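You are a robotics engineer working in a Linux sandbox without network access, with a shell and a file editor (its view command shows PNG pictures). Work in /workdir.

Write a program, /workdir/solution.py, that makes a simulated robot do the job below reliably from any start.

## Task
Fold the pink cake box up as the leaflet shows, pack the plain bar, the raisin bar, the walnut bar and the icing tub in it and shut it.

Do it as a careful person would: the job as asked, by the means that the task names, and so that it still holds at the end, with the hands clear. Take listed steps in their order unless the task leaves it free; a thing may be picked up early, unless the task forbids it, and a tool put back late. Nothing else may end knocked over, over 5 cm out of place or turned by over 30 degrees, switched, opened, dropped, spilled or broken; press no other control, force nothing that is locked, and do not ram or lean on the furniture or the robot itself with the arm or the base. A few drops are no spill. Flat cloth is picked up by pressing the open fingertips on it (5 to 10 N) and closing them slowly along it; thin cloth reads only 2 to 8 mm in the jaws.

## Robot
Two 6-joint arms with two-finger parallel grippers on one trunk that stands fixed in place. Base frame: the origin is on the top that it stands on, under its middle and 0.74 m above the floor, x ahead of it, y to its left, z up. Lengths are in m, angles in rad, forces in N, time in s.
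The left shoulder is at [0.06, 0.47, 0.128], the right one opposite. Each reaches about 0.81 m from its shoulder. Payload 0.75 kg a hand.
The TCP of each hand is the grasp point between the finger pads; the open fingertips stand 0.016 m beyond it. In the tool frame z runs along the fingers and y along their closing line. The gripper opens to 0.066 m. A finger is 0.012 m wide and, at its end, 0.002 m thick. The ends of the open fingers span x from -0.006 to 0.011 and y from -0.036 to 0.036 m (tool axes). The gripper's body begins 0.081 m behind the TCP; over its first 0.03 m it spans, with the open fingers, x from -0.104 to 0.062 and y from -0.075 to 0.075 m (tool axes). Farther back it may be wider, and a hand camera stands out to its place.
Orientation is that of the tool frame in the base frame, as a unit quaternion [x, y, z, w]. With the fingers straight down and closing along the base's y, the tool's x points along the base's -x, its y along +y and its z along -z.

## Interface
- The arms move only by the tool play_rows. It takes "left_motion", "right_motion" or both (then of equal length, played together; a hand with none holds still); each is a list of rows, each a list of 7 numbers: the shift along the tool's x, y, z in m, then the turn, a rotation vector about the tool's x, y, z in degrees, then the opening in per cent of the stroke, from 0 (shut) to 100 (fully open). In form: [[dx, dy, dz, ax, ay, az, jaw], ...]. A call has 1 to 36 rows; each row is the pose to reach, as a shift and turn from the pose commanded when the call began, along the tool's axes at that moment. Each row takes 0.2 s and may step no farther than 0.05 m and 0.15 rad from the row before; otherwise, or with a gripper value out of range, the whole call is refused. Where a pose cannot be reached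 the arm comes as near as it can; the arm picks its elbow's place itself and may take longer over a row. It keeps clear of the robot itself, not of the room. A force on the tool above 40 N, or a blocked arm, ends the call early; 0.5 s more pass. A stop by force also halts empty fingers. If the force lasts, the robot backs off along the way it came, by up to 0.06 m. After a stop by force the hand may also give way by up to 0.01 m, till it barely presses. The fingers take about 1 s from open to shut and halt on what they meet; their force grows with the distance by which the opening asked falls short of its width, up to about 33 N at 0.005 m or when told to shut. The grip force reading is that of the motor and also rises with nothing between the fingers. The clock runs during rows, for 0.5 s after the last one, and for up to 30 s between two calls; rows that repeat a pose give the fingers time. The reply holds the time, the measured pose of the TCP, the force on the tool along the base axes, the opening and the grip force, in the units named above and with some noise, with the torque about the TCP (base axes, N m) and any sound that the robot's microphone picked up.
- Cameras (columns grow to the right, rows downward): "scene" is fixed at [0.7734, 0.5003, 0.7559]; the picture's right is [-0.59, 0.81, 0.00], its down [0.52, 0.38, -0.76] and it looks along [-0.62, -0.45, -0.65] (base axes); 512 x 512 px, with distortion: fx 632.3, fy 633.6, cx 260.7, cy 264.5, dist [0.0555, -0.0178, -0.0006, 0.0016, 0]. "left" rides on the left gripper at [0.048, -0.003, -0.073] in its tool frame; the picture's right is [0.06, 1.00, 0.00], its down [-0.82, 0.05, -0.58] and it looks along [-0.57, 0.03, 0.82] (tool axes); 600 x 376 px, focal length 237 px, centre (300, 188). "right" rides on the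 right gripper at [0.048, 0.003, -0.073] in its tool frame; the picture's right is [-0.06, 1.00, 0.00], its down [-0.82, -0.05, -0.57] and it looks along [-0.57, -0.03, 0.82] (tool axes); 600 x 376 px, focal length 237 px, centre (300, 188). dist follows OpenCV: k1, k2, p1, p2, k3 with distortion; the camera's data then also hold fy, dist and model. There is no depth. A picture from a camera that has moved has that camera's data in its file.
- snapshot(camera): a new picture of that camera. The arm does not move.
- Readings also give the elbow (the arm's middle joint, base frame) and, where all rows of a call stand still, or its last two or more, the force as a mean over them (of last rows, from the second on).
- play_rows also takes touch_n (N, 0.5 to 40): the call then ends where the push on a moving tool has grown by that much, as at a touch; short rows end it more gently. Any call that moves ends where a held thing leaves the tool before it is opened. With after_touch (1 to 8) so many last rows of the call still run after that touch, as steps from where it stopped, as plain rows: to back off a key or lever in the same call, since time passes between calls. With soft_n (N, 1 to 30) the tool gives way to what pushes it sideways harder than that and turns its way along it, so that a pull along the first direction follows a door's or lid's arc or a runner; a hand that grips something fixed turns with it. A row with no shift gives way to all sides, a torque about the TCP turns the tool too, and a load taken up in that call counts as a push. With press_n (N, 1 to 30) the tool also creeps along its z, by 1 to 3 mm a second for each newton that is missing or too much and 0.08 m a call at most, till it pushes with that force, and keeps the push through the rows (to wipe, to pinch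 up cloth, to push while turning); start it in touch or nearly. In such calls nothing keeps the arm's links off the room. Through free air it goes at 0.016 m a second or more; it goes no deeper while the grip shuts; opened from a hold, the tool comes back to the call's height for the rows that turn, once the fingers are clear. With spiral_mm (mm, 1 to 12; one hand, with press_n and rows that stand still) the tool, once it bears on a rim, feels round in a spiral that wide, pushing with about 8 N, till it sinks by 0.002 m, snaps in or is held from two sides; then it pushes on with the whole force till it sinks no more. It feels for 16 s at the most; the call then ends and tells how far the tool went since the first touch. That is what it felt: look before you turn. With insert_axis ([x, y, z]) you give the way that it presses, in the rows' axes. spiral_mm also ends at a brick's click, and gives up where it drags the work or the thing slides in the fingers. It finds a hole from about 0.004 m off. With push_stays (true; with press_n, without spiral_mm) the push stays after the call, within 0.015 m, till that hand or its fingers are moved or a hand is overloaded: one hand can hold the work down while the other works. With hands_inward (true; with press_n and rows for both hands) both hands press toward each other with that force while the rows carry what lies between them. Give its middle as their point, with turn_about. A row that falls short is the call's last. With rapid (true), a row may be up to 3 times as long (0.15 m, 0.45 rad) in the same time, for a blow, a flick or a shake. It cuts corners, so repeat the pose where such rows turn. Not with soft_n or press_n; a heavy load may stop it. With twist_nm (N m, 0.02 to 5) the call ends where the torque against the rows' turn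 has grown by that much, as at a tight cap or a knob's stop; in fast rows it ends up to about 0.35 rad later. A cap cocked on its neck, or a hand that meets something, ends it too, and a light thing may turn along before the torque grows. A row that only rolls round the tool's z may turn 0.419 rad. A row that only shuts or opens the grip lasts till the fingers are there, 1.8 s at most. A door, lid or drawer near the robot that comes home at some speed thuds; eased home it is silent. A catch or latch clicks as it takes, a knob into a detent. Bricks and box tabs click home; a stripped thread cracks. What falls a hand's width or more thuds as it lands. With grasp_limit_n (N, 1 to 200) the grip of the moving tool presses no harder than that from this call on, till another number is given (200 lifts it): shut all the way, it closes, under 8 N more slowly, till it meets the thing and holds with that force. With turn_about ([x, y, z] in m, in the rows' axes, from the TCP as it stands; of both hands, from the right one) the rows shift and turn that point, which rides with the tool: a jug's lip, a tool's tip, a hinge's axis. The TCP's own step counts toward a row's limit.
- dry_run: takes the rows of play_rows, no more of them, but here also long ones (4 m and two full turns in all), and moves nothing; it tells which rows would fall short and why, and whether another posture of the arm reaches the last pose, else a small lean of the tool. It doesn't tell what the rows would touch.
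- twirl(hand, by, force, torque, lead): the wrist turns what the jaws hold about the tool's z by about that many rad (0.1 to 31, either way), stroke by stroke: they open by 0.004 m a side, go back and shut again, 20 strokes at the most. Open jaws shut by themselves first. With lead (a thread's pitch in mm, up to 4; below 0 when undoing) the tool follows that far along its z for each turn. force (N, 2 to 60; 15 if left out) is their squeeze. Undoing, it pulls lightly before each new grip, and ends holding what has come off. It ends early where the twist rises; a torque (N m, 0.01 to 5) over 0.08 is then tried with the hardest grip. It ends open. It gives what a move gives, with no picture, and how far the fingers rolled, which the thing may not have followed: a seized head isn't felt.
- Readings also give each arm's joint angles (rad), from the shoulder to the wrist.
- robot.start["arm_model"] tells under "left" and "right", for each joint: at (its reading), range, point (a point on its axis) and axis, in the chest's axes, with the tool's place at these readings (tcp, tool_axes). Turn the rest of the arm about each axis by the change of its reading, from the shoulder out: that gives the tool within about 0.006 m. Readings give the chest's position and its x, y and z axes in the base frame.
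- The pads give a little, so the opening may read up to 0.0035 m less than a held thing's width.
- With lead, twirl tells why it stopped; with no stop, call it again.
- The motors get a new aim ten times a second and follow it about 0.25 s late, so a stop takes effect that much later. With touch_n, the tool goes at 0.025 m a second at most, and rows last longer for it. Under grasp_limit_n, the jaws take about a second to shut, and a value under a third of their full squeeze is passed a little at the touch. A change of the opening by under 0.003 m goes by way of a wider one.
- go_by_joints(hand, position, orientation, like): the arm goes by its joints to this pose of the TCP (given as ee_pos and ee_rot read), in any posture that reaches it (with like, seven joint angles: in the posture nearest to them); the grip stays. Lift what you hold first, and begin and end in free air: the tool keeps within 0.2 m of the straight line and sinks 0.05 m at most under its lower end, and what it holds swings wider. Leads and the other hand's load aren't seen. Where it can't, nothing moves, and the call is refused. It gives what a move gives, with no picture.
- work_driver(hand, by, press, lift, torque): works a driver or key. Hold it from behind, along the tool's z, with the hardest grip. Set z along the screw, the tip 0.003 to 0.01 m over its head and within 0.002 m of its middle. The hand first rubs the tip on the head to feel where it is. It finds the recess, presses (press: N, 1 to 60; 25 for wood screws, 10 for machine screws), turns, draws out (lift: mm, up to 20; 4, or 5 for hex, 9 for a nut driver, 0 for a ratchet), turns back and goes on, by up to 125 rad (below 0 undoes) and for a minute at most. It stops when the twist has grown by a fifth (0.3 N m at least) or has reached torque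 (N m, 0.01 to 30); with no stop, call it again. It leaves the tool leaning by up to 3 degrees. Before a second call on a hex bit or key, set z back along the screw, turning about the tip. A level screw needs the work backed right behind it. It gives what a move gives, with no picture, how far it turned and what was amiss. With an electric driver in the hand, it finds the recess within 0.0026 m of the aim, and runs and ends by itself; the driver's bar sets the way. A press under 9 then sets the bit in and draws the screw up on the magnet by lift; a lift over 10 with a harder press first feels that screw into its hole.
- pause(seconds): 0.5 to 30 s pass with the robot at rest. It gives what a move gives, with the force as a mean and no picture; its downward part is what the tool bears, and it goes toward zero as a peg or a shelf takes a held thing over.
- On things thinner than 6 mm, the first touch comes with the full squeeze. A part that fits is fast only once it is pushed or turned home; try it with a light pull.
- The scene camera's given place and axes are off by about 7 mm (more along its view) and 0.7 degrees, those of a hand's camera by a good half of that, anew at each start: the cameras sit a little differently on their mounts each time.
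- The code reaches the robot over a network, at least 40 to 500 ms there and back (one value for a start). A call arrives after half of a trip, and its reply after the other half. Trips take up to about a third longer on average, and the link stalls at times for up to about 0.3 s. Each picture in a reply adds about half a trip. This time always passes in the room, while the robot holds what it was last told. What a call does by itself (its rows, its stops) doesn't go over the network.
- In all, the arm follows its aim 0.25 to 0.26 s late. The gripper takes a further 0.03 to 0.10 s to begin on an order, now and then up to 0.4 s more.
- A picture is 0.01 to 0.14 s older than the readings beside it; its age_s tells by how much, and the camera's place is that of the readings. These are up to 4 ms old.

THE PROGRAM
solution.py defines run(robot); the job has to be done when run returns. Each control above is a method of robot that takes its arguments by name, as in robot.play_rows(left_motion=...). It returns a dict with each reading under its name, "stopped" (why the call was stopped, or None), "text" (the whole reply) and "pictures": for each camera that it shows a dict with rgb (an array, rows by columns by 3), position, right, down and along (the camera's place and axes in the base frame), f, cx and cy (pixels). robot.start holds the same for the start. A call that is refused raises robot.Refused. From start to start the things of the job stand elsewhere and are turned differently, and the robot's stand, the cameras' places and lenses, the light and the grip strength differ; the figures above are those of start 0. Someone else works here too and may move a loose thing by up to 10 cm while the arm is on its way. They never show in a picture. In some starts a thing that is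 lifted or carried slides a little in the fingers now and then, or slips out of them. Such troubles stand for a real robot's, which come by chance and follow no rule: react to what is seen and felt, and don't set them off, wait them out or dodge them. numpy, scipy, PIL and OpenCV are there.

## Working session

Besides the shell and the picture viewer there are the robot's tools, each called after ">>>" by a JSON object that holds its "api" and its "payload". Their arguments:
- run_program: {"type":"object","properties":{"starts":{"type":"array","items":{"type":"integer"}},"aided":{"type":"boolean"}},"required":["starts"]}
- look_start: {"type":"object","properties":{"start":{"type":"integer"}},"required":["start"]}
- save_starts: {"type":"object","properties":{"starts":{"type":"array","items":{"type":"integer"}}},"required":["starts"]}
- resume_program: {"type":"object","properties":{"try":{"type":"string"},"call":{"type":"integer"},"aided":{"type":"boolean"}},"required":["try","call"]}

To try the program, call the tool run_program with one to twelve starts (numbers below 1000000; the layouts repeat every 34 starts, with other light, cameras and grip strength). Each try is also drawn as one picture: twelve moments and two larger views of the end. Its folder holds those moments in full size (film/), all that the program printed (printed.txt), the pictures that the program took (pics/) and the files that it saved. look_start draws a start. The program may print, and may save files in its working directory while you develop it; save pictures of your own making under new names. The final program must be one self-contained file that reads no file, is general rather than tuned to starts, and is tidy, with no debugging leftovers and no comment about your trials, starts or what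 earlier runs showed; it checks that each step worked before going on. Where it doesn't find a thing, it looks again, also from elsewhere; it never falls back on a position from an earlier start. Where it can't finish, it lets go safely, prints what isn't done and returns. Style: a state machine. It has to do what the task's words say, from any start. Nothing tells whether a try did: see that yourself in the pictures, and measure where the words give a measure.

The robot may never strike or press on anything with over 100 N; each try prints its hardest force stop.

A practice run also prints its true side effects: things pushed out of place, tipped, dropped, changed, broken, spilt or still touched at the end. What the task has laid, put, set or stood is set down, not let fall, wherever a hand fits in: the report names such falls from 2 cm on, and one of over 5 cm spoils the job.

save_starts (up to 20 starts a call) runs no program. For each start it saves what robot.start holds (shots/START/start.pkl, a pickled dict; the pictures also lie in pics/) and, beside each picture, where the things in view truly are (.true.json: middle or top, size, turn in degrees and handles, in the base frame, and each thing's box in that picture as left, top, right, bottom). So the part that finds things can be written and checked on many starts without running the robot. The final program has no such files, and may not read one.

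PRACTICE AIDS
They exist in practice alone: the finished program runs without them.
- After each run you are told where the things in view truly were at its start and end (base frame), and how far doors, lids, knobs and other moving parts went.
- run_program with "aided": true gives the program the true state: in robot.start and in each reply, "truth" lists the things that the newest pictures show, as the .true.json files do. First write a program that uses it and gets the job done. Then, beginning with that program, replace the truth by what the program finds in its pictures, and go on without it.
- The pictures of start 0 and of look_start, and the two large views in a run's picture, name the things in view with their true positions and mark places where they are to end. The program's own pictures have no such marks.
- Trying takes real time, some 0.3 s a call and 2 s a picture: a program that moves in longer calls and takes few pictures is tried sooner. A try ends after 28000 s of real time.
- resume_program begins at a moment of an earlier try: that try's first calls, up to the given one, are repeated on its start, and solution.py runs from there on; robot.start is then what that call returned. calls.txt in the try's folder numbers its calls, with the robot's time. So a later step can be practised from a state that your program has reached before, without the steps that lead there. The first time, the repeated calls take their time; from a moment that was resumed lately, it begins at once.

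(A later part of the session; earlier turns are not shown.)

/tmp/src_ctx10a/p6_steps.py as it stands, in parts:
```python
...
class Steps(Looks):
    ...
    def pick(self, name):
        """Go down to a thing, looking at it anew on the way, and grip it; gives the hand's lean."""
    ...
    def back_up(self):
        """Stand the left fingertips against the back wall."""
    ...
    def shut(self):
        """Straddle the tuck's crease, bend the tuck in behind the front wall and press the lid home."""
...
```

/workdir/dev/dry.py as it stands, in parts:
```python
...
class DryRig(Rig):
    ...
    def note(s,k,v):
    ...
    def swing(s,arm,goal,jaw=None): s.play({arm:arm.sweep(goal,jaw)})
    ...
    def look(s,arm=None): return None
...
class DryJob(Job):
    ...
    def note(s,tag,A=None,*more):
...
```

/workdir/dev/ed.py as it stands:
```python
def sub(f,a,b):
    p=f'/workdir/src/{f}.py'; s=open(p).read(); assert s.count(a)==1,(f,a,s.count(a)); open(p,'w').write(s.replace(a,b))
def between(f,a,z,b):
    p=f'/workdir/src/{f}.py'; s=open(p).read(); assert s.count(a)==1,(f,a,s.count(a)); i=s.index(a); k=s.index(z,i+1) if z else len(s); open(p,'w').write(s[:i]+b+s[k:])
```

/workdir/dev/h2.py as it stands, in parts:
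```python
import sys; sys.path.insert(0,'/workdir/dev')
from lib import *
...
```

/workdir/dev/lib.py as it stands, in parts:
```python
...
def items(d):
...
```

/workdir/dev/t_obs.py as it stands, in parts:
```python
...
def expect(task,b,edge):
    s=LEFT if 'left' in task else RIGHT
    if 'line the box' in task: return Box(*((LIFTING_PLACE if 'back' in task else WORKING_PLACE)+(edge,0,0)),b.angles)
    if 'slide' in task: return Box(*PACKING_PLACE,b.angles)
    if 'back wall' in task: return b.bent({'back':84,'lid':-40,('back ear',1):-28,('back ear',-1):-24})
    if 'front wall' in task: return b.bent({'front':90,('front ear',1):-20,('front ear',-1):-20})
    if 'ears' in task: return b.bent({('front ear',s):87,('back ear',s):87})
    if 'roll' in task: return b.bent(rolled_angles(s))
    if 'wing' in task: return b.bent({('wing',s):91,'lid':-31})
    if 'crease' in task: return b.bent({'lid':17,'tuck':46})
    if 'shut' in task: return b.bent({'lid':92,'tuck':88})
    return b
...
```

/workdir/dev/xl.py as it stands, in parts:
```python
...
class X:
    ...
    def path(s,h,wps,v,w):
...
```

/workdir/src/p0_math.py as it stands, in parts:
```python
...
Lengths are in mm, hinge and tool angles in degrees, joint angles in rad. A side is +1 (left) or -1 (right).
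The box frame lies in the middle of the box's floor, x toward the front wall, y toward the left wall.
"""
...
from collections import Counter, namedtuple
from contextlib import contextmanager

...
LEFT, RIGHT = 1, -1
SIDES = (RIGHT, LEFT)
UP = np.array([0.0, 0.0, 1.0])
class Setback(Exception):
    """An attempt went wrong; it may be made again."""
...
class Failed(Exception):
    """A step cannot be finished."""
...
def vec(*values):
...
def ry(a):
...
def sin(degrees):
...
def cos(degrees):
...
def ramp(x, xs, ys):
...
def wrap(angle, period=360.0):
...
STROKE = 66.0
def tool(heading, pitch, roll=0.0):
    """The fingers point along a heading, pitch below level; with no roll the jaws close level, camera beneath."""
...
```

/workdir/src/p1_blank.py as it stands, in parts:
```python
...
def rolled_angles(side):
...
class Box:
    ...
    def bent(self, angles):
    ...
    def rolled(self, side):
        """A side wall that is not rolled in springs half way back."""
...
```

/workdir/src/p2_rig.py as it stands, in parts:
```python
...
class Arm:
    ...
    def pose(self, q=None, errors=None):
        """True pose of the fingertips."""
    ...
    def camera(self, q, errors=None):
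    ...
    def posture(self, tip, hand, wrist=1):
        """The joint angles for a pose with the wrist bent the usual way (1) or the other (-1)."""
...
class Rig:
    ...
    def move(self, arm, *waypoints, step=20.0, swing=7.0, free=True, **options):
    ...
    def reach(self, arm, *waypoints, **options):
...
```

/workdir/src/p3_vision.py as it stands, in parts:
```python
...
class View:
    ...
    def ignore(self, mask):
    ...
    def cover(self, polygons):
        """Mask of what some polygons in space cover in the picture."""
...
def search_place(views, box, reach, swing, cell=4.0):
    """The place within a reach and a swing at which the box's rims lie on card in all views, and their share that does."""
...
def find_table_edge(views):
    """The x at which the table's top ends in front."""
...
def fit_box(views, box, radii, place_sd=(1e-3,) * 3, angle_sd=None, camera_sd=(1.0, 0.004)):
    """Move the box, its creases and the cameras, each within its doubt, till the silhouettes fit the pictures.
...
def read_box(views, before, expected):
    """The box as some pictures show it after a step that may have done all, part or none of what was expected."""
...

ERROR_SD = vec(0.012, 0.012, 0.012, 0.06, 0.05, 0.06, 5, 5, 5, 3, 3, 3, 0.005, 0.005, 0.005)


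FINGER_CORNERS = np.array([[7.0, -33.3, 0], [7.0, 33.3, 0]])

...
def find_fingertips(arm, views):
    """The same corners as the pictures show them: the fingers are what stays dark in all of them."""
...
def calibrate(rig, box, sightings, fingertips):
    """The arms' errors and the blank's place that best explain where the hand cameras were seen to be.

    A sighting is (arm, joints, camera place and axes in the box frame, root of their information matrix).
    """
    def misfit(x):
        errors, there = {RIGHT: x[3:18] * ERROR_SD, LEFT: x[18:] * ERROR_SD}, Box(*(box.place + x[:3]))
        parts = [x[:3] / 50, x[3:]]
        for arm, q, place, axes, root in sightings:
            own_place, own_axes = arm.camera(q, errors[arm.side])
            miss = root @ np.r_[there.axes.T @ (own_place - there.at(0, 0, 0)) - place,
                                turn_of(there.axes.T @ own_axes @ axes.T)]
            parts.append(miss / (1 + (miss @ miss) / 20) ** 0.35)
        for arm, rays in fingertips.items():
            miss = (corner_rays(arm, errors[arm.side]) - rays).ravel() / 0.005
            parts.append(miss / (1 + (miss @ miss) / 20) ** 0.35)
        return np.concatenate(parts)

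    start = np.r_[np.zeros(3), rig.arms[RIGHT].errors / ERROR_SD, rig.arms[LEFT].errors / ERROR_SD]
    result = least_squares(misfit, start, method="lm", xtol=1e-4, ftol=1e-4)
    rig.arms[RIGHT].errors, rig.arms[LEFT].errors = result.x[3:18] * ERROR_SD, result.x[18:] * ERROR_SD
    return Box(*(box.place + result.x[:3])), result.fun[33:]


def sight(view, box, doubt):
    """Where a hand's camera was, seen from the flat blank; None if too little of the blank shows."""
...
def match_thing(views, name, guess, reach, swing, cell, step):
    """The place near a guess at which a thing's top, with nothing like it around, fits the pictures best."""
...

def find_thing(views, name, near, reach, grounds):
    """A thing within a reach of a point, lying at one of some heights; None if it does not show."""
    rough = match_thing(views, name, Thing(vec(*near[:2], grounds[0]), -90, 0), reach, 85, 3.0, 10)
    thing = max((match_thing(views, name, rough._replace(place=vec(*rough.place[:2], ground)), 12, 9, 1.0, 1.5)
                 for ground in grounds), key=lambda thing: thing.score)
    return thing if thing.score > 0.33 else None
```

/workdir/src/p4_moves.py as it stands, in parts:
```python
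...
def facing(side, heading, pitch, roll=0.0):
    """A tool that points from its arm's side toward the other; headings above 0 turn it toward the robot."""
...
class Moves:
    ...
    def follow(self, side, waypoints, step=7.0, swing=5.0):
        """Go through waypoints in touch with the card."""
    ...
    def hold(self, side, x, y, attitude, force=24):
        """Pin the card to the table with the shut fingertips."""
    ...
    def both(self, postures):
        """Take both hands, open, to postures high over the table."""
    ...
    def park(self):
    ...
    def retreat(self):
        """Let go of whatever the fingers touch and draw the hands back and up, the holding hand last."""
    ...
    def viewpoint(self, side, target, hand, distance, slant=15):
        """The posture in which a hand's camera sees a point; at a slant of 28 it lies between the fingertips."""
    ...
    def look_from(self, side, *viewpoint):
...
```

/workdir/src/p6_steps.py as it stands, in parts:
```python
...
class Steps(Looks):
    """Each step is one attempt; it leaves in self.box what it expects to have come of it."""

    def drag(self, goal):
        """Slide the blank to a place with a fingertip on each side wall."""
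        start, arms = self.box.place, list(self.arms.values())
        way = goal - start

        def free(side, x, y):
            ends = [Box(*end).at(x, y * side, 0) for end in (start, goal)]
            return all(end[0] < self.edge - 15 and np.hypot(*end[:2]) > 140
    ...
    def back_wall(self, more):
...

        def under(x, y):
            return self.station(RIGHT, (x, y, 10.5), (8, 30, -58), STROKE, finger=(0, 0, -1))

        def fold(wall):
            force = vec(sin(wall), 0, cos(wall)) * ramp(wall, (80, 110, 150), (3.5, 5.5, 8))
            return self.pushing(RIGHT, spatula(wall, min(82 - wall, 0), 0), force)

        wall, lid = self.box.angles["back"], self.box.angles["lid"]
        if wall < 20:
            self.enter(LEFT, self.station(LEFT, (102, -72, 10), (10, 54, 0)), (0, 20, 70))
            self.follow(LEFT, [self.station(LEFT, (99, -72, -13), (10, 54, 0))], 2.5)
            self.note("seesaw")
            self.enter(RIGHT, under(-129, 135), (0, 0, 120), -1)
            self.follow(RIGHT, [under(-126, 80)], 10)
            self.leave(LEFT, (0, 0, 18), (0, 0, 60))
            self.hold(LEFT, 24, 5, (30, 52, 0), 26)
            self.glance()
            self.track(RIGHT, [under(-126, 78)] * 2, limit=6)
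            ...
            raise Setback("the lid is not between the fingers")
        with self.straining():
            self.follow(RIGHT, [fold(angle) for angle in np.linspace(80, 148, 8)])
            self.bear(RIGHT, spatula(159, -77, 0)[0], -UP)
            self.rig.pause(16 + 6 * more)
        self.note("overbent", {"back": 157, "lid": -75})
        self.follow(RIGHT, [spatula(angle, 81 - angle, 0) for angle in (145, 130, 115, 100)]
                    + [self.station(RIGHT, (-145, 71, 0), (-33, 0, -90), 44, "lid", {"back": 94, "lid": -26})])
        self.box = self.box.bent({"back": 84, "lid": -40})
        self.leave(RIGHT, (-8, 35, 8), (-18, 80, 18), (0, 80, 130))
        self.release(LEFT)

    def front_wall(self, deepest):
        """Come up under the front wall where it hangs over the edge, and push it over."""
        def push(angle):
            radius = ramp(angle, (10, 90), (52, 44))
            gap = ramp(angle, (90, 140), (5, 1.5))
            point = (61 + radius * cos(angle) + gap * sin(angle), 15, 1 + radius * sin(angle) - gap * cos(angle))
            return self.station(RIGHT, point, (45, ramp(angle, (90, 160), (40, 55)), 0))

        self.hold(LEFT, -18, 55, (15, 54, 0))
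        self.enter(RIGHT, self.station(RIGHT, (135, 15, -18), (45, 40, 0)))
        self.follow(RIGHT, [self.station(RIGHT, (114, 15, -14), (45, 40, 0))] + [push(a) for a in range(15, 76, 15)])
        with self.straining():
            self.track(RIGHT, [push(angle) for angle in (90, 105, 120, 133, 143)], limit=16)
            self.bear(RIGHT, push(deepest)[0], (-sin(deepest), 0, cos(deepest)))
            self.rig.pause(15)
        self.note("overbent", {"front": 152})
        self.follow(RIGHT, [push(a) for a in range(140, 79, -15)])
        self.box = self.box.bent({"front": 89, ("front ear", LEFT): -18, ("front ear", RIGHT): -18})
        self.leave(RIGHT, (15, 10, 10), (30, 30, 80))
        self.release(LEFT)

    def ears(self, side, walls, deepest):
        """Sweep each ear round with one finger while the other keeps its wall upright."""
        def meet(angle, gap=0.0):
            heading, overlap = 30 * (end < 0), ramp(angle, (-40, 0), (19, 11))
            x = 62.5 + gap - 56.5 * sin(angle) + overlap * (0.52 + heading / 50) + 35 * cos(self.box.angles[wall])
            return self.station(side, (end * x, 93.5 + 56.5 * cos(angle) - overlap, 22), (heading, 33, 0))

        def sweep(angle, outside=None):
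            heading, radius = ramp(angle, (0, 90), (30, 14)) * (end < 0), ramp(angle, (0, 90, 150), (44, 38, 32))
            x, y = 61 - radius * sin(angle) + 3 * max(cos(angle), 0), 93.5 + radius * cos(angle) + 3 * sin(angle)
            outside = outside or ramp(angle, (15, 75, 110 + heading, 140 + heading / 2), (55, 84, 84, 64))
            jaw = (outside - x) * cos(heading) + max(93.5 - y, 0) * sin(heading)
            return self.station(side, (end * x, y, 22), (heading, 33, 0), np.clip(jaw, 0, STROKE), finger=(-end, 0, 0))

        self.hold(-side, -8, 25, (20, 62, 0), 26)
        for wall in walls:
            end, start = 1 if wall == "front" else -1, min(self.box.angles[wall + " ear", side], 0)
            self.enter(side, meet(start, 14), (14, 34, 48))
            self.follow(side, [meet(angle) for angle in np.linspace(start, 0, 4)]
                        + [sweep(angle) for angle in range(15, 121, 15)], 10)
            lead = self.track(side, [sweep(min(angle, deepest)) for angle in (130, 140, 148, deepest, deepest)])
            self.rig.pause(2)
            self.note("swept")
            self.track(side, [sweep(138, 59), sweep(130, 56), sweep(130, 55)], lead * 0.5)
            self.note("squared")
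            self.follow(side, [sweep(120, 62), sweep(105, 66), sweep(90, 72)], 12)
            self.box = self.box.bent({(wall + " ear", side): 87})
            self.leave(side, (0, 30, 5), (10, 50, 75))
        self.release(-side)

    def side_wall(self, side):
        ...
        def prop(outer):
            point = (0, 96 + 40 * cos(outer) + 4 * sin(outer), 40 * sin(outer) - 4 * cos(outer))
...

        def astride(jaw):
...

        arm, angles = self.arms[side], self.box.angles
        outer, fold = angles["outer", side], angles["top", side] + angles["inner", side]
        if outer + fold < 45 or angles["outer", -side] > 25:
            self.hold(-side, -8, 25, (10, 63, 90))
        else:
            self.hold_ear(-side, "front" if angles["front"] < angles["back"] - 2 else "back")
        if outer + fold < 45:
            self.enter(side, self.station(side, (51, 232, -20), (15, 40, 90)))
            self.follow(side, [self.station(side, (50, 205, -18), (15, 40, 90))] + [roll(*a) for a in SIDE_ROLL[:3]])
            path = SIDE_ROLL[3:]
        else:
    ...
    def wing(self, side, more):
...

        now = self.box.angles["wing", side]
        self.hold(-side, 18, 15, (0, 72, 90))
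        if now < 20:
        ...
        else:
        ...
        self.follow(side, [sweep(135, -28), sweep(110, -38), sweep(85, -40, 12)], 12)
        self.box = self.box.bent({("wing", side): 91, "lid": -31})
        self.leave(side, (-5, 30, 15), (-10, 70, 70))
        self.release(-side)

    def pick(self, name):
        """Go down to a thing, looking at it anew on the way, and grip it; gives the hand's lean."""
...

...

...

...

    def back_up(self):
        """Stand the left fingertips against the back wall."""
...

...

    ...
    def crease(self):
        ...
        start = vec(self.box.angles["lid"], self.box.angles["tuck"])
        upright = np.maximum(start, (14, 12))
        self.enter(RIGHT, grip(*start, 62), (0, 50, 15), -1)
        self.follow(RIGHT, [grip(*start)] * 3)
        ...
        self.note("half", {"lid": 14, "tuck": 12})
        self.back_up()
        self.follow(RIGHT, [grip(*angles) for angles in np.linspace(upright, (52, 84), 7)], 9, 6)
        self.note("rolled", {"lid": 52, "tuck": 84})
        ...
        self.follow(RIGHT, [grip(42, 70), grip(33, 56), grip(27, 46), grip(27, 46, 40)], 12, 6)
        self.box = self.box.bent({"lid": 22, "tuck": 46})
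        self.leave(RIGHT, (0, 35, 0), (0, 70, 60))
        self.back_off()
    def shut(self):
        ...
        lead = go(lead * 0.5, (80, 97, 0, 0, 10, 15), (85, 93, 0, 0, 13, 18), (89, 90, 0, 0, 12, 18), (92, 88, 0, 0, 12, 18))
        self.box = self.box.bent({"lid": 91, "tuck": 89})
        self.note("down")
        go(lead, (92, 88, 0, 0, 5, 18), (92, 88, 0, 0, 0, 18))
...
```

```bash
cd /workdir; cat > src/p5_sight.py <<'E'


# ---------------------------------------------------------------- looking

SURVEY = ((0, 88, 0, 330), (0, 70, 0, 210), (20, 75, 70, 260), (10, 55, 90, 220), (35, 55, 0, 260), (-15, 50, 0, 280),
          (-10, 60, -80, 230), (0, 80, -90, 200))  # heading, pitch, roll, distance
LOOKOUTS = ((150, 270), (260, 250), (170, 180), (240, 330), (60, 170), (260, 110))
BOARD, FLOOR = 10.0, 2.0  # heights of the board's top and the box's floor


class Looks(Moves):
    """What is known of the box, the table's edge and the things to pack, and the looks that tell it."""

    def __init__(self, robot):
        super().__init__(robot)
        self.edge = None
        self.views = []

    def find(self):
        """Find the flat blank with the scene camera or, failing that, with a hand's."""
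        for side in (None, RIGHT, LEFT):
            self.park()
            view = self.look_from(side, vec(200, -60, 0), facing(side, 0, 88), 330, 28) if side else self.rig.look()
            self.box, share = search_place([view], Box(220, -80, 0), 200, 56)
            if share > 0.45:
                return
        raise Setback("the blank is not to be seen")

    def survey(self):
        """Learn the errors of both arms and of the scene camera from pictures of the flat blank."""
        sightings, fingertips, seen_from = [], {}, []
        for side in SIDES:
            arm, views = self.arms[side], []
            for heading, pitch, roll, distance in SURVEY:
                target = vec(max(self.box.place[0] - 10, 200), max(self.box.place[1], -60), 0)
                views.append(self.look_from(side, target, facing(side, heading, pitch, roll), distance, 28))
                seen = sight(views[-1], self.box, 1.0 if sum(s[0] is arm for s in sightings) < 3 else 0.5)
                if seen:
                    sightings.append(seen)
                    self.box, _ = calibrate(self.rig, self.box, sightings, fingertips)
            rays = find_fingertips(arm, views)
            if rays is not None:
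                fingertips[arm] = rays
            seen_from += views
            self.park()
        self.box, misses = calibrate(self.rig, self.box, sightings, fingertips)
        self.note("survey", misses)
        if any(sum(s[0] is arm and miss < 5 for s, miss in zip(sightings, misses)) < 5 for arm in self.arms.values()):
            raise Setback("the pictures of the blank do not agree")
        scene = self.rig.look()
        fit_box([scene], self.box, (30, 22, 16, 11, 8, 5, 4, 3, 3), camera_sd=(9, 0.014))
        self.rig.scene_pose = scene.place, scene.axes
        for view in seen_from:
            view.place, view.axes = view.arm.camera(view.q)
        self.edge = find_table_edge(seen_from)

    def watch(self):
        """Pictures of the box from both sides and from the scene camera."""
        target = self.box.at(-50, 0, 30)
        target[0] = max(target[0], 160)
        self.both({side: self.viewpoint(side, target, facing(side, 12, 57), 350, 20) for side in SIDES})
        views = [self.rig.look(arm) for arm in self.arms.values()]
        self.park()
        self.views = views + [self.rig.look()]

    def observe(self, before, expected):
        """Look at what has come of a step; if the box is not about where it should be, search the table for it."""
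        for _ in range(3):
            self.watch()
            self.box = read_box(self.views, before, expected)
            if search_place(self.views, self.box, 4, 0)[1] > 0.3:
                return
            self.box = expected = search_place(self.views, Box(200, -50, 0, expected.angles), 240, 90)[0]
        raise Failed("the box is not to be seen on the table")

    def glance(self):
        """See from the scene camera where the blank has slid to while its lid rests on a finger."""
        doubts = {"back": 6, "lid": 8, ("back ear", RIGHT): 8, ("wing", RIGHT): 8}
        box, _, support = fit_box([self.rig.look()], self.box.bent({"back": 12}), (12, 10, 8, 6, 4, 3), (5, 5, 2.5),
                                  doubts, (1e-3, 1e-6))
        if support > 35:
            self.box = Box(*box.place, self.box.angles)

    def table_view(self):
        """The left hand's picture without what lies beyond the table."""
        view = self.rig.look(self.arms[LEFT])
        view.ignore(view.cover([np.array([(self.edge + x, y, 0) for x, y in ((0, -300), (500, -300), (500, 800), (0, 800))])]))
        return view

    def seek(self, name):
        """Look for a thing from one place after another, till it shows well."""
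        views, thing = [], None
        for x, y in LOOKOUTS:
            self.rig.swing(self.arms[LEFT], self.viewpoint(LEFT, vec(x, y, 20), tool(-90, 90), 300), STROKE)
            views.append(self.table_view())
            thing = find_thing(views, name, vec(self.edge - 200, 220), 200, BOARD)
            if thing and thing.score > (0.7 if len(views) < 3 else 0.5):
                break
        if not thing:
            raise Setback(f"the {name} is not to be seen")
        return thing

    def spot(self, name, thing):
        """Look again at a thing that should lie below the left hand; gives it and how far off it is."""
        now = find_thing([self.table_view()], name, thing.place, 130, thing.place[2])
        if not now:
            raise Setback(f"the {name} has gone from its place")
        now = now._replace(heading=thing.heading + wrap(now.heading - thing.heading, 180))
        return now, np.linalg.norm(now.place - thing.place) + 0.4 * abs(now.heading - thing.heading)

    def in_box(self, name):
        """A thing as the last pictures show it inside the box, or None."""
        for height in (FLOOR, FLOOR + 20):
            thing = find_thing(self.views, name, self.box.at(0, 0, 0), 75, height)
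            if thing and (np.abs(self.box.own(thing.place)[:2]) < (52, 82)).all():
                return thing._replace(place=self.box.own(thing.place), heading=thing.heading - self.box.place[2])
        return None
E
cat > /tmp/e6.py <<'E'
import sys; sys.path.insert(0,'/workdir/dev')
from ed import *
between('p3_vision','def find_thing(',None,'''def find_thing(views, name, near, reach, height):
    """A thing that lies at a height within a reach of a point; None if it does not show."""
    thing = match_thing(views, name, Thing(vec(*near[:2], height), -90, 0), reach, 90, 3.0, 10)
    thing = match_thing(views, name, thing, 12, 9, 1.0, 1.5)
    return thing if thing.score > 0.33 else None
''')
sub('p3_vision','''    return Box(*(box.place + result.x[:3])), result.fun[33:]''','''    return Box(*(box.place + result.x[:3])), np.linalg.norm(result.fun[33:][:6 * len(sightings)].reshape(-1, 6), axis=1)''')
sub('p3_vision','''    A sighting is (arm, joints, camera place and axes in the box frame, root of their information matrix).
''','''    A sighting is (arm, joints, camera place and axes in the box frame, root of their information matrix).
    Gives the blank and how far each sighting stays off, in standard deviations.
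''')
sub('p3_vision','''0.005, 0.005, 0.005)


FINGER''','''0.005, 0.005, 0.005)
FINGER''')
S='p6_steps'
sub(S,'''    """Each step is one attempt; it leaves in self.box what it expects to have come of it."""
''','''    """Each step is one attempt; it notes in self.bends the angles that it means to leave the creases at."""

    def __init__(self, robot):
        super().__init__(robot)
        self.bends = {}
        self.packed = {}  # the things in the box, in its frame
''')
sub(S,'''        wall, lid = self.box.angles["back"], self.box.angles["lid"]
''','''        wall, lid = self.box.angles["back"], self.box.angles["lid"]
        self.bends = {"back": 83, "lid": -40} | {("back ear", side): -24 for side in SIDES}
''')
sub(S,'''        self.box = self.box.bent({"back": 84, "lid": -40})
''','')
sub(S,'''        self.hold(LEFT, -18, 55, (15, 54, 0))
''','''        self.bends = {"front": 91} | {("front ear", side): -18 for side in SIDES}
        self.hold(LEFT, -18, 55, (15, 54, 0))
''')
sub(S,'''        self.box = self.box.bent({"front": 89, ("front ear", LEFT): -18, ("front ear", RIGHT): -18})
''','')
sub(S,'''        self.hold(-side, -8, 25, (20, 62, 0), 26)
''','''        self.bends = {(wall + " ear", side): 87 for wall in walls}
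        self.hold(-side, -8, 25, (20, 62, 0), 26)
''')
sub(S,'''            self.box = self.box.bent({(wall + " ear", side): 87})
''','')
sub(S,'''            end, start = 1 if wall == "front" else -1, min(self.box.angles[wall + " ear", side], 0)
''','''            end, start = 1 if wall == "front" else -1, min(self.box.angles[wall + " ear", side] - 4, 0)
''')
sub(S,'''35 * cos(self.box.angles[wall])''','''35 * cos(min(self.box.angles[wall], 91))''')
sub(S,'''        if outer + fold < 45 or angles["outer", -side] > 25:
''','''        self.bends, flat = rolled_angles(side), outer < 25
        if flat or angles["outer", -side] > 25:
''')
sub(S,'''        outer, fold = angles["outer", side], angles["top", side] + angles["inner", side]
''','''        outer = angles["outer", side]
''')
sub(S,'''angles["front"] < angles["back"] - 2 else''','''angles["front"] < angles["back"] else''')
sub(S,'''        if outer + fold < 45:
''','''        if flat:
''')
sub(S,'''        now = self.box.angles["wing", side]
''','''        now, self.bends = self.box.angles["wing", side], {("wing", side): 92, "lid": -31}
''')
sub(S,'''        self.box = self.box.bent({("wing", side): 91, "lid": -31})
''','')
sub(S,'''        upright = np.maximum(start, (14, 12))
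''','''        upright, self.bends = np.maximum(start, (14, 12)), {"lid": 17, "tuck": 46}
''')
sub(S,'''        self.box = self.box.bent({"lid": 22, "tuck": 46})
''','')
sub(S,'''        self.back_up()
        lid, tuck =''','''        self.bends = {"lid": 92, "tuck": 88}
        self.back_up()
        lid, tuck =''')
sub(S,'''        self.box = self.box.bent({"lid": 91, "tuck": 89})
''','')
between(S,'    def pick(self, name):','    def back_up(self):','''    def pick(self, name, again):
        """Go down to a thing, looking at it anew on the way, and grip it; gives the hand's lean."""
        arm, width = self.arms[LEFT], 46 if name == TUB else 40

        def lean():
            return ramp(np.hypot(thing.place[0] - 60, thing.place[1] - 470), (120, 150), (12, 0))

        def over(height):
            return thing.place + height * UP, tool(thing.heading, 90 + lean())

        thing = self.seek(name)
        if name == TUB:
            thing = thing._replace(heading=(-90, -130, -50)[again % 3])
        for _ in range(5):
            self.rig.swing(arm, arm.posture(*over(75)), STROKE)
            thing, off = self.spot(name, thing)
            if off < 20:
                self.rig.reach(arm, (*over(30), width + (20, 12)[again % 2]))
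                thing, off = self.spot(name, thing)
                if off < 6:
                    break
                self.rig.move(arm, (arm.pose()[0] + 45 * UP,))
        else:
            raise Setback(f"the {name} does not lie still")
        self.rig.reach(arm, over(4), step=6)
        if again:  # it may have fallen from the board to the table
            self.rig.move(arm, over(-8), (None,), step=4, free=False)
            self.rig.reach(arm, over(4 if arm.pose()[0][2] > 0.65 * BOARD else 4 - BOARD))
        self.rig.move(arm, (None, None, 0), grasp_limit_n=20)
        self.note("gripped")
        if abs(arm.width - width + 1) > 5:
            raise Setback(f"the {name} is not between the fingers")
        return lean()

    def put_back(self, tip, hand):
        """Set what the left hand holds down where it was taken from."""
        arm = self.arms[LEFT]
        self.rig.move(arm, (arm.pose()[0] * (1, 1, 0) + 80 * UP,), (tip * (1, 1, 0) + 80 * UP, hand), (tip + 20 * UP,))
        self.rig.move(arm, (tip,), step=4)

    def pack(self, name, again):
        """Carry a thing into the box, onto its floor or onto what has strayed into its place.

        Those of the back row are then nudged up to the back wall.
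        """
        arm, (x, y) = self.arms[LEFT], SLOTS[name]
        lean, width, taken_from = self.pick(name, again), arm.width, arm.pose()

        def at(x, z, tilt, jaw=0.0):
            hand = self.box.axes @ ry(np.radians(tilt)) @ tool(0 if name == TUB else -90, 90 + lean)
            return self.box.at(x, y, z), hand, jaw

        def in_the_way(other, thing):
            length, (dx, dy, _) = 0 if other == TUB else 18, np.abs(thing.place - (x, y, 0))
            return dx < 36 + length * abs(cos(thing.heading)) and dy < 50 + length * abs(sin(thing.heading))

        base = 20 * any(in_the_way(*item) for item in self.packed.items())
        tilt = 0 if base or name == TUB else 8 if x < 0 else -4
        self.rig.laden = True
        try:
            low = 44 if self.box.own(taken_from[0])[1] > 140 else 80
            self.rig.move(arm, (taken_from[0] * (1, 1, 0) + low * UP,), step=10)
            self.rig.move(arm, (self.box.at(15, 165, low), at(0, 0, 0)[1]), (self.box.at(15, 155, 78),),
                          (self.box.at(15, 60, 78),), at(x, 72, tilt), at(x, 36 + base, tilt))
            self.rig.reach(arm, at(x, 14 + base, tilt), step=8)
        except Setback:
            if arm.width > width - 8:
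                self.put_back(*taken_from)
            raise
        finally:
            self.rig.laden = False
        self.note("low")
        self.rig.move(arm, at(x, 6 + base + abs(tilt) / 3, tilt), step=4)
        self.rig.move(arm, (None, None, width + 8), (None,), grasp_limit_n=200)
        self.note("open")
        if tilt > 0:
            self.follow(LEFT, [at(x + 2, 20, 22, width + 8), at(-39, 22, 26, width + 4)], 5)
            self.rig.move(arm, at(-28, 36, 22, width), at(0, 90, 4, width), step=12)
        else:
            self.rig.move(arm, at(x, 35 + base, tilt, width + 8), at(x, 90, 0, width + 8), step=12)
        self.rig.move(arm, (self.box.at(20, 150, 105), at(0, 0, 0)[1]), step=30)

''')
E
python3 /tmp/e6.py; cat > src/p7_machine.py <<'E'


# ---------------------------------------------------------------- the state machine

LIFTING_PLACE = vec(-52, -100, 25)  # x from the table's edge, y, yaw: the lid is clear of the robot's pole
REGRIPPING_PLACE = vec(-52, -100, 37)
WORKING_PLACE = vec(-30, -95, 0)
PACKING_PLACE = vec(235, -2, 0)  # x from the robot
SIDE_NAMES = {LEFT: "left", RIGHT: "right"}


class Job(Steps):
    """Each state looks at what was last seen, and either makes one more attempt or names the next state."""

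    def __init__(self, robot):
        super().__init__(robot)
        self.troubles = (Setback, robot.Refused)
        self.attempts = Counter()
        self.clicks = Counter()
        self.state = "survey"
        self.states = {"survey": self.state_survey, "back wall": self.state_back_wall,
                       "front wall": self.state_front_wall, "ears": self.state_ears,
                       "side walls": self.state_side_walls, "wings": self.state_wings,
                       "packing": self.state_packing, "shutting": self.state_shutting}

    def run(self):
        try:
            while self.state != "done":
                self.state = self.states[self.state]() or self.state
            print("The box is folded, packed and shut.")
        except Failed as failure:
            self.get_clear()
            names = list(self.states)
            print(f"Giving up: {failure}. Not done: {', '.join(names[names.index(self.state):])}.")

    def get_clear(self):
        for _ in range(3):
            with suppress(*self.troubles):
                self.retreat()
                return

    def tried(self, task, step, *arguments, limit=4):
        """Make one attempt at a task and tell whether it ran through; if not, the hands are drawn clear."""
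        if self.attempts[task] >= limit:
            raise Failed(f"could not {task}")
        self.attempts[task] += 1
        try:
            step(*arguments)
            return True
        except self.troubles as trouble:
            print(f"Trying to {task}: {trouble}")
            self.get_clear()
            return False

    def attempt(self, task, step, *arguments, limit=4):
        """Make one attempt at a task, then look at what came of it."""
        before, self.bends = self.box.bent({}), {}
        self.tried(task, step, *arguments, limit=limit)
        expected = self.box.bent(self.bends)
        while not self.tried("look at the box", self.observe, before, expected):
            pass
        del self.attempts["look at the box"]
        self.note(task, None)

    def short(self, hinge, angle, task):
        """Whether a crease is short of an angle; each repeated attempt lets a little more pass."""
        return self.box.angles[hinge] < angle - 2 * max(self.attempts[task] - 1, 0)

    def astray(self, goal, slack):
        """Whether the box lies off a place by more than a slack at the ends of its side flaps."""
        x, y, yaw = np.abs(self.box.place - goal)
        return x + 205 * sin(yaw) > slack or y > 12

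    def line_up(self, place, slack):
        """Bring the box to a place at the table's edge; tells whether it was there already."""
        goal, task = place + vec(self.edge, 0, 0), f"line the box up for the {self.state}"
        if not self.astray(goal, slack + 1.5 * self.attempts[task]):
            return True
        finished = [side for side in SIDES if self.box.rolled(side)]
        self.attempt(task, *((self.slide_tray, finished[0]) if finished else (self.drag,)), goal, limit=8)
        return False

    def at_packing_place(self):
        if not self.astray(PACKING_PLACE, 24):
            return True
        self.attempt("slide the tray to the things", self.slide_tray, LEFT, PACKING_PLACE, limit=8)
        return False

    def state_survey(self):
        if self.tried("find the blank", self.find) and self.tried("survey the blank", self.survey, limit=3):
            return "back wall"
        return None

    def state_back_wall(self):
        task = "fold the back wall"
        if not self.short("back", 80, task):
            return "front wall"
        if self.line_up(LIFTING_PLACE, 12) if self.box.angles["back"] < 20 else self.line_up(REGRIPPING_PLACE, 20):
            self.attempt(task, self.back_wall, 1.5 * self.attempts[task], limit=6)
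        return None

    def state_front_wall(self):
        task = "fold the front wall"
        if not self.short("front", 86, task):
            return "ears"
        if self.line_up(WORKING_PLACE, 8):
            self.attempt(task, self.front_wall, 153 if self.box.angles["front"] > 65 else 147, limit=5)
        return None

    def state_ears(self):
        for side in SIDES:
            task = f"fold the {SIDE_NAMES[side]} ears"
            walls = [wall for wall in ("front", "back") if self.short((wall + " ear", side), 74, task)]
            if walls:
                if self.line_up(WORKING_PLACE, 25):
                    self.attempt(task, self.ears, side, walls, 154 + 2 * min(self.attempts[task], 3), limit=5)
                return None
        return "side walls"

    def state_side_walls(self):
        """A rolled wall holds only once both of its tabs have been heard to click."""
        for side in SIDES:
            name, clicks = SIDE_NAMES[side], self.rig.clicks
            if self.box.rolled(side):
                if self.clicks[side] >= 2 or self.attempts[f"latch the {name} wall"] >= 3:
                    continue
                self.attempt(f"latch the {name} wall", self.latch, side)
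            else:
                self.clicks[side] = 0
                leaning = [wall for wall in ("front", "back") if self.short(wall, 80, "stand the walls up")]
                if leaning and not self.box.rolled(-side) and self.attempts["stand the walls up"] < 3:
                    self.attempt("stand the walls up", self.ears, -side, leaning, 130)
                elif self.box.angles["outer", side] > 25 or self.line_up(WORKING_PLACE, 9):
                    self.attempt(f"roll the {name} wall", self.side_wall, side, limit=6)
            self.clicks[side] += self.rig.clicks - clicks
            return None
        return "wings"

    def state_wings(self):
        if not all(map(self.box.rolled, SIDES)):
            return "side walls"
        for side in SIDES:
            task = f"fold the {SIDE_NAMES[side]} wing"
            if self.short(("wing", side), 86, task):
                if self.at_packing_place():
                    self.attempt(task, self.wing, side, 4 * (self.box.angles["wing", side] > 70), limit=5)
                return None
        return "packing"

    def state_packing(self):
        if not all(map(self.box.rolled, SIDES)):
            return "side walls"
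        for name in SLOTS:
            if name not in self.packed:
                task = f"pack the {name}"
                if self.at_packing_place():
                    self.attempt(task, self.pack, name, self.attempts[task], limit=6)
                    thing = self.in_box(name)
                    if thing:
                        self.packed[name] = thing
                return None
        return "shutting"

    def state_shutting(self):
        """The lid stays down only while the tuck is caught behind the front wall."""
        angles = self.box.angles
        if angles["lid"] > 85:
            return "done"
        if angles["tuck"] > 30 and angles["lid"] > 5:
            self.attempt("shut the lid", self.shut, limit=5)
        elif angles["lid"] > -20 or self.at_packing_place():
            self.attempt("crease the tuck", self.crease)
        return None


def run(robot):
    Job(robot).run()
E
sed -i 's/^from contextlib import contextmanager/from contextlib import contextmanager, suppress/' src/p0_math.py; grep -h "^survey" runs/045_*/out.txt | cut -c1-140; cat dev/dry.py dev/t_dry.py dev/t.py; cat /tmp/obs.txt
```

```text
survey [1.  1.1 1.2 0.6 2.  1.  0.7 1.8 1.4 0.8 0.8 0.9 1.4 1.6 1.4 1.2] [ 0.1  0.5 -1.2  0.   0.7  0.8 -0.9  0.3] 350.5
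survey [1.  0.8 1.5 1.2 2.5 0.8 1.3 1.  0.9 0.8 1.1 0.7 1.  1.  0.5 0.7] [ 0.3  0.2 -0.7  0.5  0.1  1.  -0.1  0.2] 353.5
survey [1.6 2.  3.2 1.5 2.3 2.3 2.6 3.1 2.3 1.8 2.9 2.1 1.6 1.6 1.9] [ 0.3  0.2 -0.5  0.5  0.1  0.4 -0.4  0.3] 353.5
survey [1.6 0.8 1.3 0.5 1.9 2.4 1.  1.6 1.1 0.9 1.4 1.2 1.7 1.2 1.5 0.5] [-0.5  0.4 -0.2  0.4  0.1  0.5 -0.2  0.1] 363.5
survey [1.2 1.1 1.2 1.  1.5 1.1 0.5 1.4 0.9 0.6 0.6 0.8 1.  1.8 1.3 0.8] [ 0.4  1.3 -1.   0.9  1.3  1.  -0.8  0.4] 298.5
survey [1.8 0.8 2.4 1.1 2.1 1.4 1.  1.9 1.  0.7 0.9 1.3 1.7 2.  0.7 1.1] [ 0.4  0.5  0.1 -0.   0.5  1.1 -0.   0. ] 347.5
survey [1.  0.7 1.5 1.1 1.8 0.8 1.1 1.5 0.7 1.  0.8 1.2 0.7 1.8 1.5 1.1] [ 0.7  0.1  0.4  0.6  0.8  1.1 -0.5  0.1] 355.5
survey [1.3 0.8 0.8 0.9 2.4 0.8 0.7 0.9 0.6 0.9 1.2 1.2 1.5 1.3 1.1 1.1] [-0.   0.5  0.   0.3 -0.3  0.7 -0.2 -0.1] 354.5
survey [1.9 1.3 1.6 1.5 2.5 1.2 1.5 1.3 1.7 0.8 1.6 0.7 0.5 1.5 1.  0.6] [ 0.3  0.4 -1.3  0.8  1.2  0.6 -0.8 -0. ] 358.5
survey [1.1 0.7 1.3 1.1 0.7 0.9 0.5 1.2 0.9 0.6 1.  1.1 0.8 1.7 0.8 1.4] [ 0.4 -0.  -0.2  0.6 -0.6  0.4 -0.1 -0.1] 304.5
survey [1.6 1.7 1.4 0.9 1.2 1.7 0.9 1.3 1.7 1.3 1.1 0.8 1.6 2.9 0.9 0.8] [-0.1 -0.1  0.2  0.6  0.5  0.3 -0.4  0.6] 356.5
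survey [0.8 0.8 0.7 1.5 1.  0.8 0.7 1.2 1.3 0.8 1.2 1.7 0.9 1.  1.1 1.5] [-0.2 -0.  -0.5  0.7 -0.   0.9 -0.   0.4] 355.5
"""kinematic dry runs with clearances"""
from lib import *
from scipy.spatial import cKDTree,ConvexHull
import model
def cloud(arm,q,jaw):
    ax,pl,tip,H=chain(arm.side,q); G={n:P@H.T+tip for n,P in model.gsurf(round(jaw/3)*3).items()}
    u=unit(pl[3]-pl[2]); F=np.column_stack([u,ax[4],np.cross(u,ax[4])]); G['fore']=FORE@F.T+pl[2]
    return G
FORE=model.surf(model.boxp((0,315),(-28,28),(-22,22)),12)
FLAT={n:model.surf(np.vstack([P-UP+s*.9*UP for s in(1,-1)]),3) for n,P in Box(0,0,0).outlines().items()}
def pancloud(box):
    return {sn(n):FLAT[n]@a.T+t for n,(a,t) in box.frames().items()}
class DryRig(Rig):
    held=2
    def __init__(s,job,edge=365):
        st={}
        for n in('left','right'): st.update({n+'_joint angles':[.2,-.45,0,1.75,0,1.7,0],n+'_force':[0,0,0],n+'_width':.066})
        s.arms={k:Arm(k,st) for k in SIDES}; s.job=job; s.edge=edge; s.scene_pose=None; s.reply={'stopped':None}; s.worst={}; s.calls=0; s.panels=True; s.quiet=False
    def note(s,k,v):
        if v<s.worst.get(k,(1e9,))[0]: s.worst[k]=(v,s.calls)
    def play(s,rows,free=True,**o):
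        s.calls+=1; n=max(map(len,rows.values()))
        pc={k:cKDTree(v) for k,v in pancloud(s.job.box).items()} if s.panels else {}
        low={sn(k):P[:,2].max()<3 for k,P in s.job.box.outlines().items()}
        for k in range(n):
            for a,own in rows.items():
                q,jaw=own[min(k,len(own)-1)]; t0,H0=forward(a.side,a.q); t1,H1=forward(a.side,q)
                s.note('step',50-np.linalg.norm(t1-t0)); s.note('dq',60-np.degrees(abs(q-a.q).max()))
                a.q=a.aim=a.told=q; a.jaw=jaw; a.width=jaw or s.held
                m=np.minimum(q-JOINT_RANGE[:,0],JOINT_RANGE[:,1]-q); s.note(f'{a.name[0]}.q{m.argmin()}',np.degrees(m.min())); s.note(a.name[0]+'.sing',abs(np.degrees(q[4])))
            if k%2 and k<n-1: continue
            C={a:cloud(a,a.q,a.jaw) for a in s.arms.values()}; A,B=C.values(); t=cKDTree(np.vstack(list(B.values())))
            for nm,P in A.items(): s.note('hands.'+nm,t.query(P,distance_upper_bound=60)[0].min())
            for a in rows:
                for nm,P in C[a].items():
                    tag=a.name[0]+'.'+nm
                    if nm[0]!='f' or nm=='fore' : s.note(tag+'/table',np.where(P[:,0]>s.edge,np.hypot(P[:,0]-s.edge,np.maximum(P[:,2],0)),P[:,2]).min())
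                    s.note(tag+'/pole',(np.hypot(P[:,0],P[:,1])-np.where(P[:,2]<100,50,20)).min())
                    if nm!='fore':
                        sh=vec(60,470*a.side,128); u=rz(-a.side*a.q[0])@ry(a.q[1])@UP; t_=np.clip((P-sh)@u,0,300)
                        s.note(a.name[0]+'.SELF',min(np.linalg.norm(P-sh-t_[:,None]*u,axis=1).min(),np.hypot(np.hypot(P[:,0]-60,P[:,1]-sh[1]),np.maximum(P[:,2]-128,0)).min())-110)
                    s.note(tag+'/items',np.hypot(np.maximum(150-P[:,1],0),np.maximum(P[:,2]-np.where(P[:,1]>185,31,10),0)).min())
                    if nm[0]!='f' or nm=='fore' or free:
                        for pn,t in pc.items():
                            if (P.min(0)>t.maxes+20).any() or (P.max(0)<t.mins-20).any(): continue
                            if nm[0]=='f' and nm!='fore' and low[pn]: continue
                            s.note(tag+'/'+pn,t.query(P,distance_upper_bound=20)[0].min())
    def settle(s,*a,**k): pass
    def press(s,rows,force): return s.play(rows,False)
    def swing(s,arm,goal,jaw=None): s.play({arm:arm.sweep(goal,jaw)})
    def pin(s,arm,force): pass
    def pause(s,t): pass
    def look(s,arm=None): return None
    def report(s,tag,lim=12):
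        print(tag,' '.join(f'{k}={v[0]:.0f}@{v[1]}' for k,v in s.worst.items() if v[0]<(lim if not k.startswith(('hands','step')) else 25 if k[0]=='h' else 3))); s.worst={}
    def draw(s,name,views=((0,25),(-90,10),(0,90)),sc=1.0):
        b=s.job.box; o=b.at(0,0,0); G=[{n:(P@chain(a.side,a.q)[3].T+chain(a.side,a.q)[2]-o)@b.axes for n,P in model.grip(a.jaw).items()} for a in s.arms.values()]
        A={n:(P-o)@b.axes for n,P in b.outlines().items()}
        im=np.hstack([model.draw(A,G,v,sc=sc,size=400,mid=(-20,0,70)) for v in views])
        if name: cv2.imwrite(f'/workdir/v/{name}.png',im)
        return im
class DrySpy:
    def __init__(s,j): s.j=j; s.n=0
    def tr(s,*a): pass
    def st(s,*a): pass
    def sync(s): pass
    def mark(s,tag=''): s.j.rig.report(tag)
class DryJob(Job):
    qs=False
    def glance(s): pass
    def seek(s,n): Job.seek(s,n); s.note('seek')
    def note(s,tag,A=None,*more):
        if isinstance(A,dict): s.box=s.box.bent(A)
        s.rig.report(tag+' '+' '.join(a.name[0]+str(np.degrees(a.q[3:]).round().astype(int).tolist()) for a in s.arms.values() if s.qs and a.pose()[0][2]<200))
        if tag in s.show: s.ims.append(s.rig.draw(None))
def dry(edge=352,angles=None,place=WORKING_PLACE,show=()):
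    j=DryJob.__new__(DryJob); j.rig=DryRig(j,edge); j.arms=j.rig.arms; j.things={}; j.holder=None; j.box=Box(*(place+(edge,0,0)),angles); j.edge=edge; j.show=show; j.ims=[]
    return j
def save(j): cv2.imwrite('/workdir/v/a.png',np.vstack(j.ims))
from dry import *
DryRig.holder=None
for edge in (305,352):
    print('EDGE',edge)
    j=dry(edge,None,LIFTING_PLACE)
    def do(f,*a): f(*a); j.note(f.__name__.upper())
    do(j.back_wall,0)
    do(j.drag,WORKING_PLACE+(edge,0,0))
    j.box=j.box.bent({(w+' ear',k):88 for w in('back','front') for k in SIDES}|{'front':90,('outer',-1):51,('top',-1):36,('inner',-1):70})
    do(j.side_wall,-1)
    j.box=j.box.bent({'front':78,('outer',-1):51,('top',-1):36,('inner',-1):70})
    do(j.side_wall,-1)
for k in range(34):
    f=glob.glob(f'/workdir/shots/{k}/pics/*scene.true.json')[0]; t=json.load(open(f)); t=t if isinstance(t,list) else t.get('things',t)
    b=[x for x in t if x['name']=='pink cake box'][0]; p=vec(b['centre'][0]*1000,b['centre'][1]*1000,wrap(b['yaw']-90,180))
    for edge in (305,352):
        j=dry(edge); j.box=Box(*p); j.rig.panels=False; j.drag(LIFTING_PLACE+(edge,0,0)); w={a:round(v[0]) for a,v in j.rig.worst.items() if v[0]<(25 if 'pole' in a or 'hands' in a else 8) and a!='step'}
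        if w: print(k,edge,w)
from dry import *
DryRig.holder=None
for edge in (305,352):
  for pl,A in (((-45,-95,24),{'back':83,'lid':-42}),((-45,-95,33),{'back':83,'lid':-42}),((-30,-95,8),{'back':83,'lid':-42}),((-50,-100,-13),{'back':83,'lid':-42,'front':90}),((-20,-90,3),{'back':83,'lid':-42,'front':90,('back ear',1):88,('back ear',-1):88})):
    j=dry(edge,A,vec(*pl)); j.drag(WORKING_PLACE+(edge,0,0)); j.note(str(pl))
_start1 96 fold the back wall [1.6 1.4 1. ] {'front': '13/1', 'fe-': '8/-0', 'fe+': '7/1'}
_start1 113  for the back wall [2.1 0.9 0.4] {'front': '11/1', 'fe-': '7/-0', 'fe+': '7/1'}
_start1 169 for the front wall [2.1 1.9 0.3] {'tuck': '6/-0'}
_start1 253 ox up for the ears [1.5 1.7 0.8] {'fe-': '13/4'}
_start1 338 fold the left ears [1.4 2.7 0.6] {'fe-': '78/87'}
_start1 356 for the side walls [1.9 0.4 0.3] {'fe-': '77/87'}
_start1 654 pack the icing tub [-0.9  0.9  1.1] {'front': '96/90'}
_start1 692 tray to the things [-1.3 -0.2  0.1] {'wing+': '102/92'}
_start1 702 tray to the things [-0.3 -1.1  0.1] {'wing+': '98/92'}
start11 172 fold the back wall [1.  1.5 0.4] {'wing-': '-26/-19'}
start11 225 for the front wall [0.9 1.  0.3] {'fe-': '34/-0'}
start11 349 fold the left ears [1.2 0.3 0.5] {'fe-': '77/87'}
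start11 449 roll the left wall [ 1.2 -0.2 -0.4] {'wing-': '-35/-27'}
start13 211 ox up for the ears [ 0.9 -1.  -0.2] {'fe-': '8/-4'}
start13 628 shut the lid [ 0.7 -0.4 -0.7] {'tuck': '93/87'}
start16 513 pack the icing tub [-0.1  0.5  0.4] {'tuck': '9/1'}
start16 577 shut the lid [-1.2  0.7 -0.1] {'wing+': '77/93'}
start19 58  for the back wall [-0.3 -0.1  0. ] {'be+': '-8/0'}
start19 76  for the back wall [ 0.4 -1.2 -0. ] {'be+': '-11/0'}
start19 93  for the back wall [ 0.2 -0.3  0. ] {'be+': '-11/0'}
start22 314 tray to the things [-1.6 -0.7  0.5] {'front': '96/88'}
start22 344 old the right wing [ 0.2 -0.6  0.7] {'front': '95/88'}
start22 376 fold the left wing [ 1.4 -0.1  0.5] {'front': '95/88'}
start22 543 shut the lid [-1.5  0.2  0.5] {'tuck': '108/85', 'wing+': '78/92'}
start25 226 old the right ears [-0.1 -2.  -0.1] {'tuck': '17/-0', 'wing-': '-3/-10'}
start25 269 fold the left ears [ 0.2 -2.6  0.1] {'tuck': '14/-0'}
start25 290 for the side walls [ 0.  -0.5  0.5] {'tuck': '9/-0', 'fe-': '85/92'}
start25 321 oll the right wall [ 0.5 -0.7 -0.4] {'tuck': '6/-0'}
start25 602 tray to the things [ 0.4 -0.  -0.6] {'front': '96/89', 'wing+': '95/88'}
start25 616 tray to the things [ 0.1 -0.5 -0.2] {'front': '96/89', 'wing+': '97/89'}
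start28 335 fold the left ears [ 0.8  1.6 -0.2] {'tuck': '6/0'}
start28 360 stand the walls up [ 1.2  1.1 -0.2] {'tuck': '8/0'}
start28 455 roll the left wall [0.8 0.6 0.4] {'fe+': '112/89'}
start28 481 roll the left wall [ 0.5  1.  -0.2] {'fe+': '111/89'}
start28 679 ack the walnut bar [-0.7  1.2  0.2] {'front': '96/87'}
start28 705 pack the icing tub [0.9 0.2 0.4] {'front': '94/87'}
start28 776 shut the lid [-0.8 -0.2  0.5] {'wing-': '78/93', 'wing+': '77/92'}
start33 180 old the right ears [ 1.2 -0.5 -0.6] {'fe-': '5/-3'}
start33 200 ox up for the ears [1.3 0.2 0.1] {'fe-': '11/-3'}
start33 242 old the right ears [ 0.9 -0.5  0. ] {'fe-': '83/91'}
start33 530 pack the icing tub [ 0.6 -0.6 -0.7] {'tuck': '7/1'}
start33 606 tray to the things [-0.6  0.1 -0.6] {'wing-': '101/93', 'wing+': '98/90'}
_start4 287 fold the left ears [ 0.5 -1.3  0.1] {'fe-': '86/92'}
_start4 554 crease the tuck [-0.  -0.5 -0.1] {'wing+': '101/91'}
_start4 592 shut the lid [-0.4  0.4 -0.3] {'wing+': '101/91'}
_start6 278 for the side walls [-0.2 -1.3 -0. ] {'fe-': '81/88'}
_start6 346 oll the right wall [ 0.5  0.5 -0.6] {'top-': '85/36', 'fe-': '98/88', 'be-': '93/84'}
_start6 375 oll the right wall [ 1.2 -1.1 -0.6] {'top-': '86/36', 'fe-': '95/88', 'be-': '93/84'}
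place mean [0.4 0.1 0. ] sd [0.9 0.8 0.4] time 2.583830633193965
back:-0.0±0.7 back^:-0.1±1.1 be:-0.1±1.0 be^:0.5±0.0 fe:-0.0±1.6 fe^:0.4±0.1 front:1.5±1.1 front^:3.2±1.1 in:-0.5±1.1 in^:-1.0±0.7 lid:0.0±1.2 lid^:0.7±1.0 out:0.6±1.0 out^:0.5±0.0 top:-0.5±1.2 top^:1.6±0.7 tuck:-0.7±2.3 tuck^:-1.5±1.7 wing:-0.2±1.1 wing^:1.2±1.6
```

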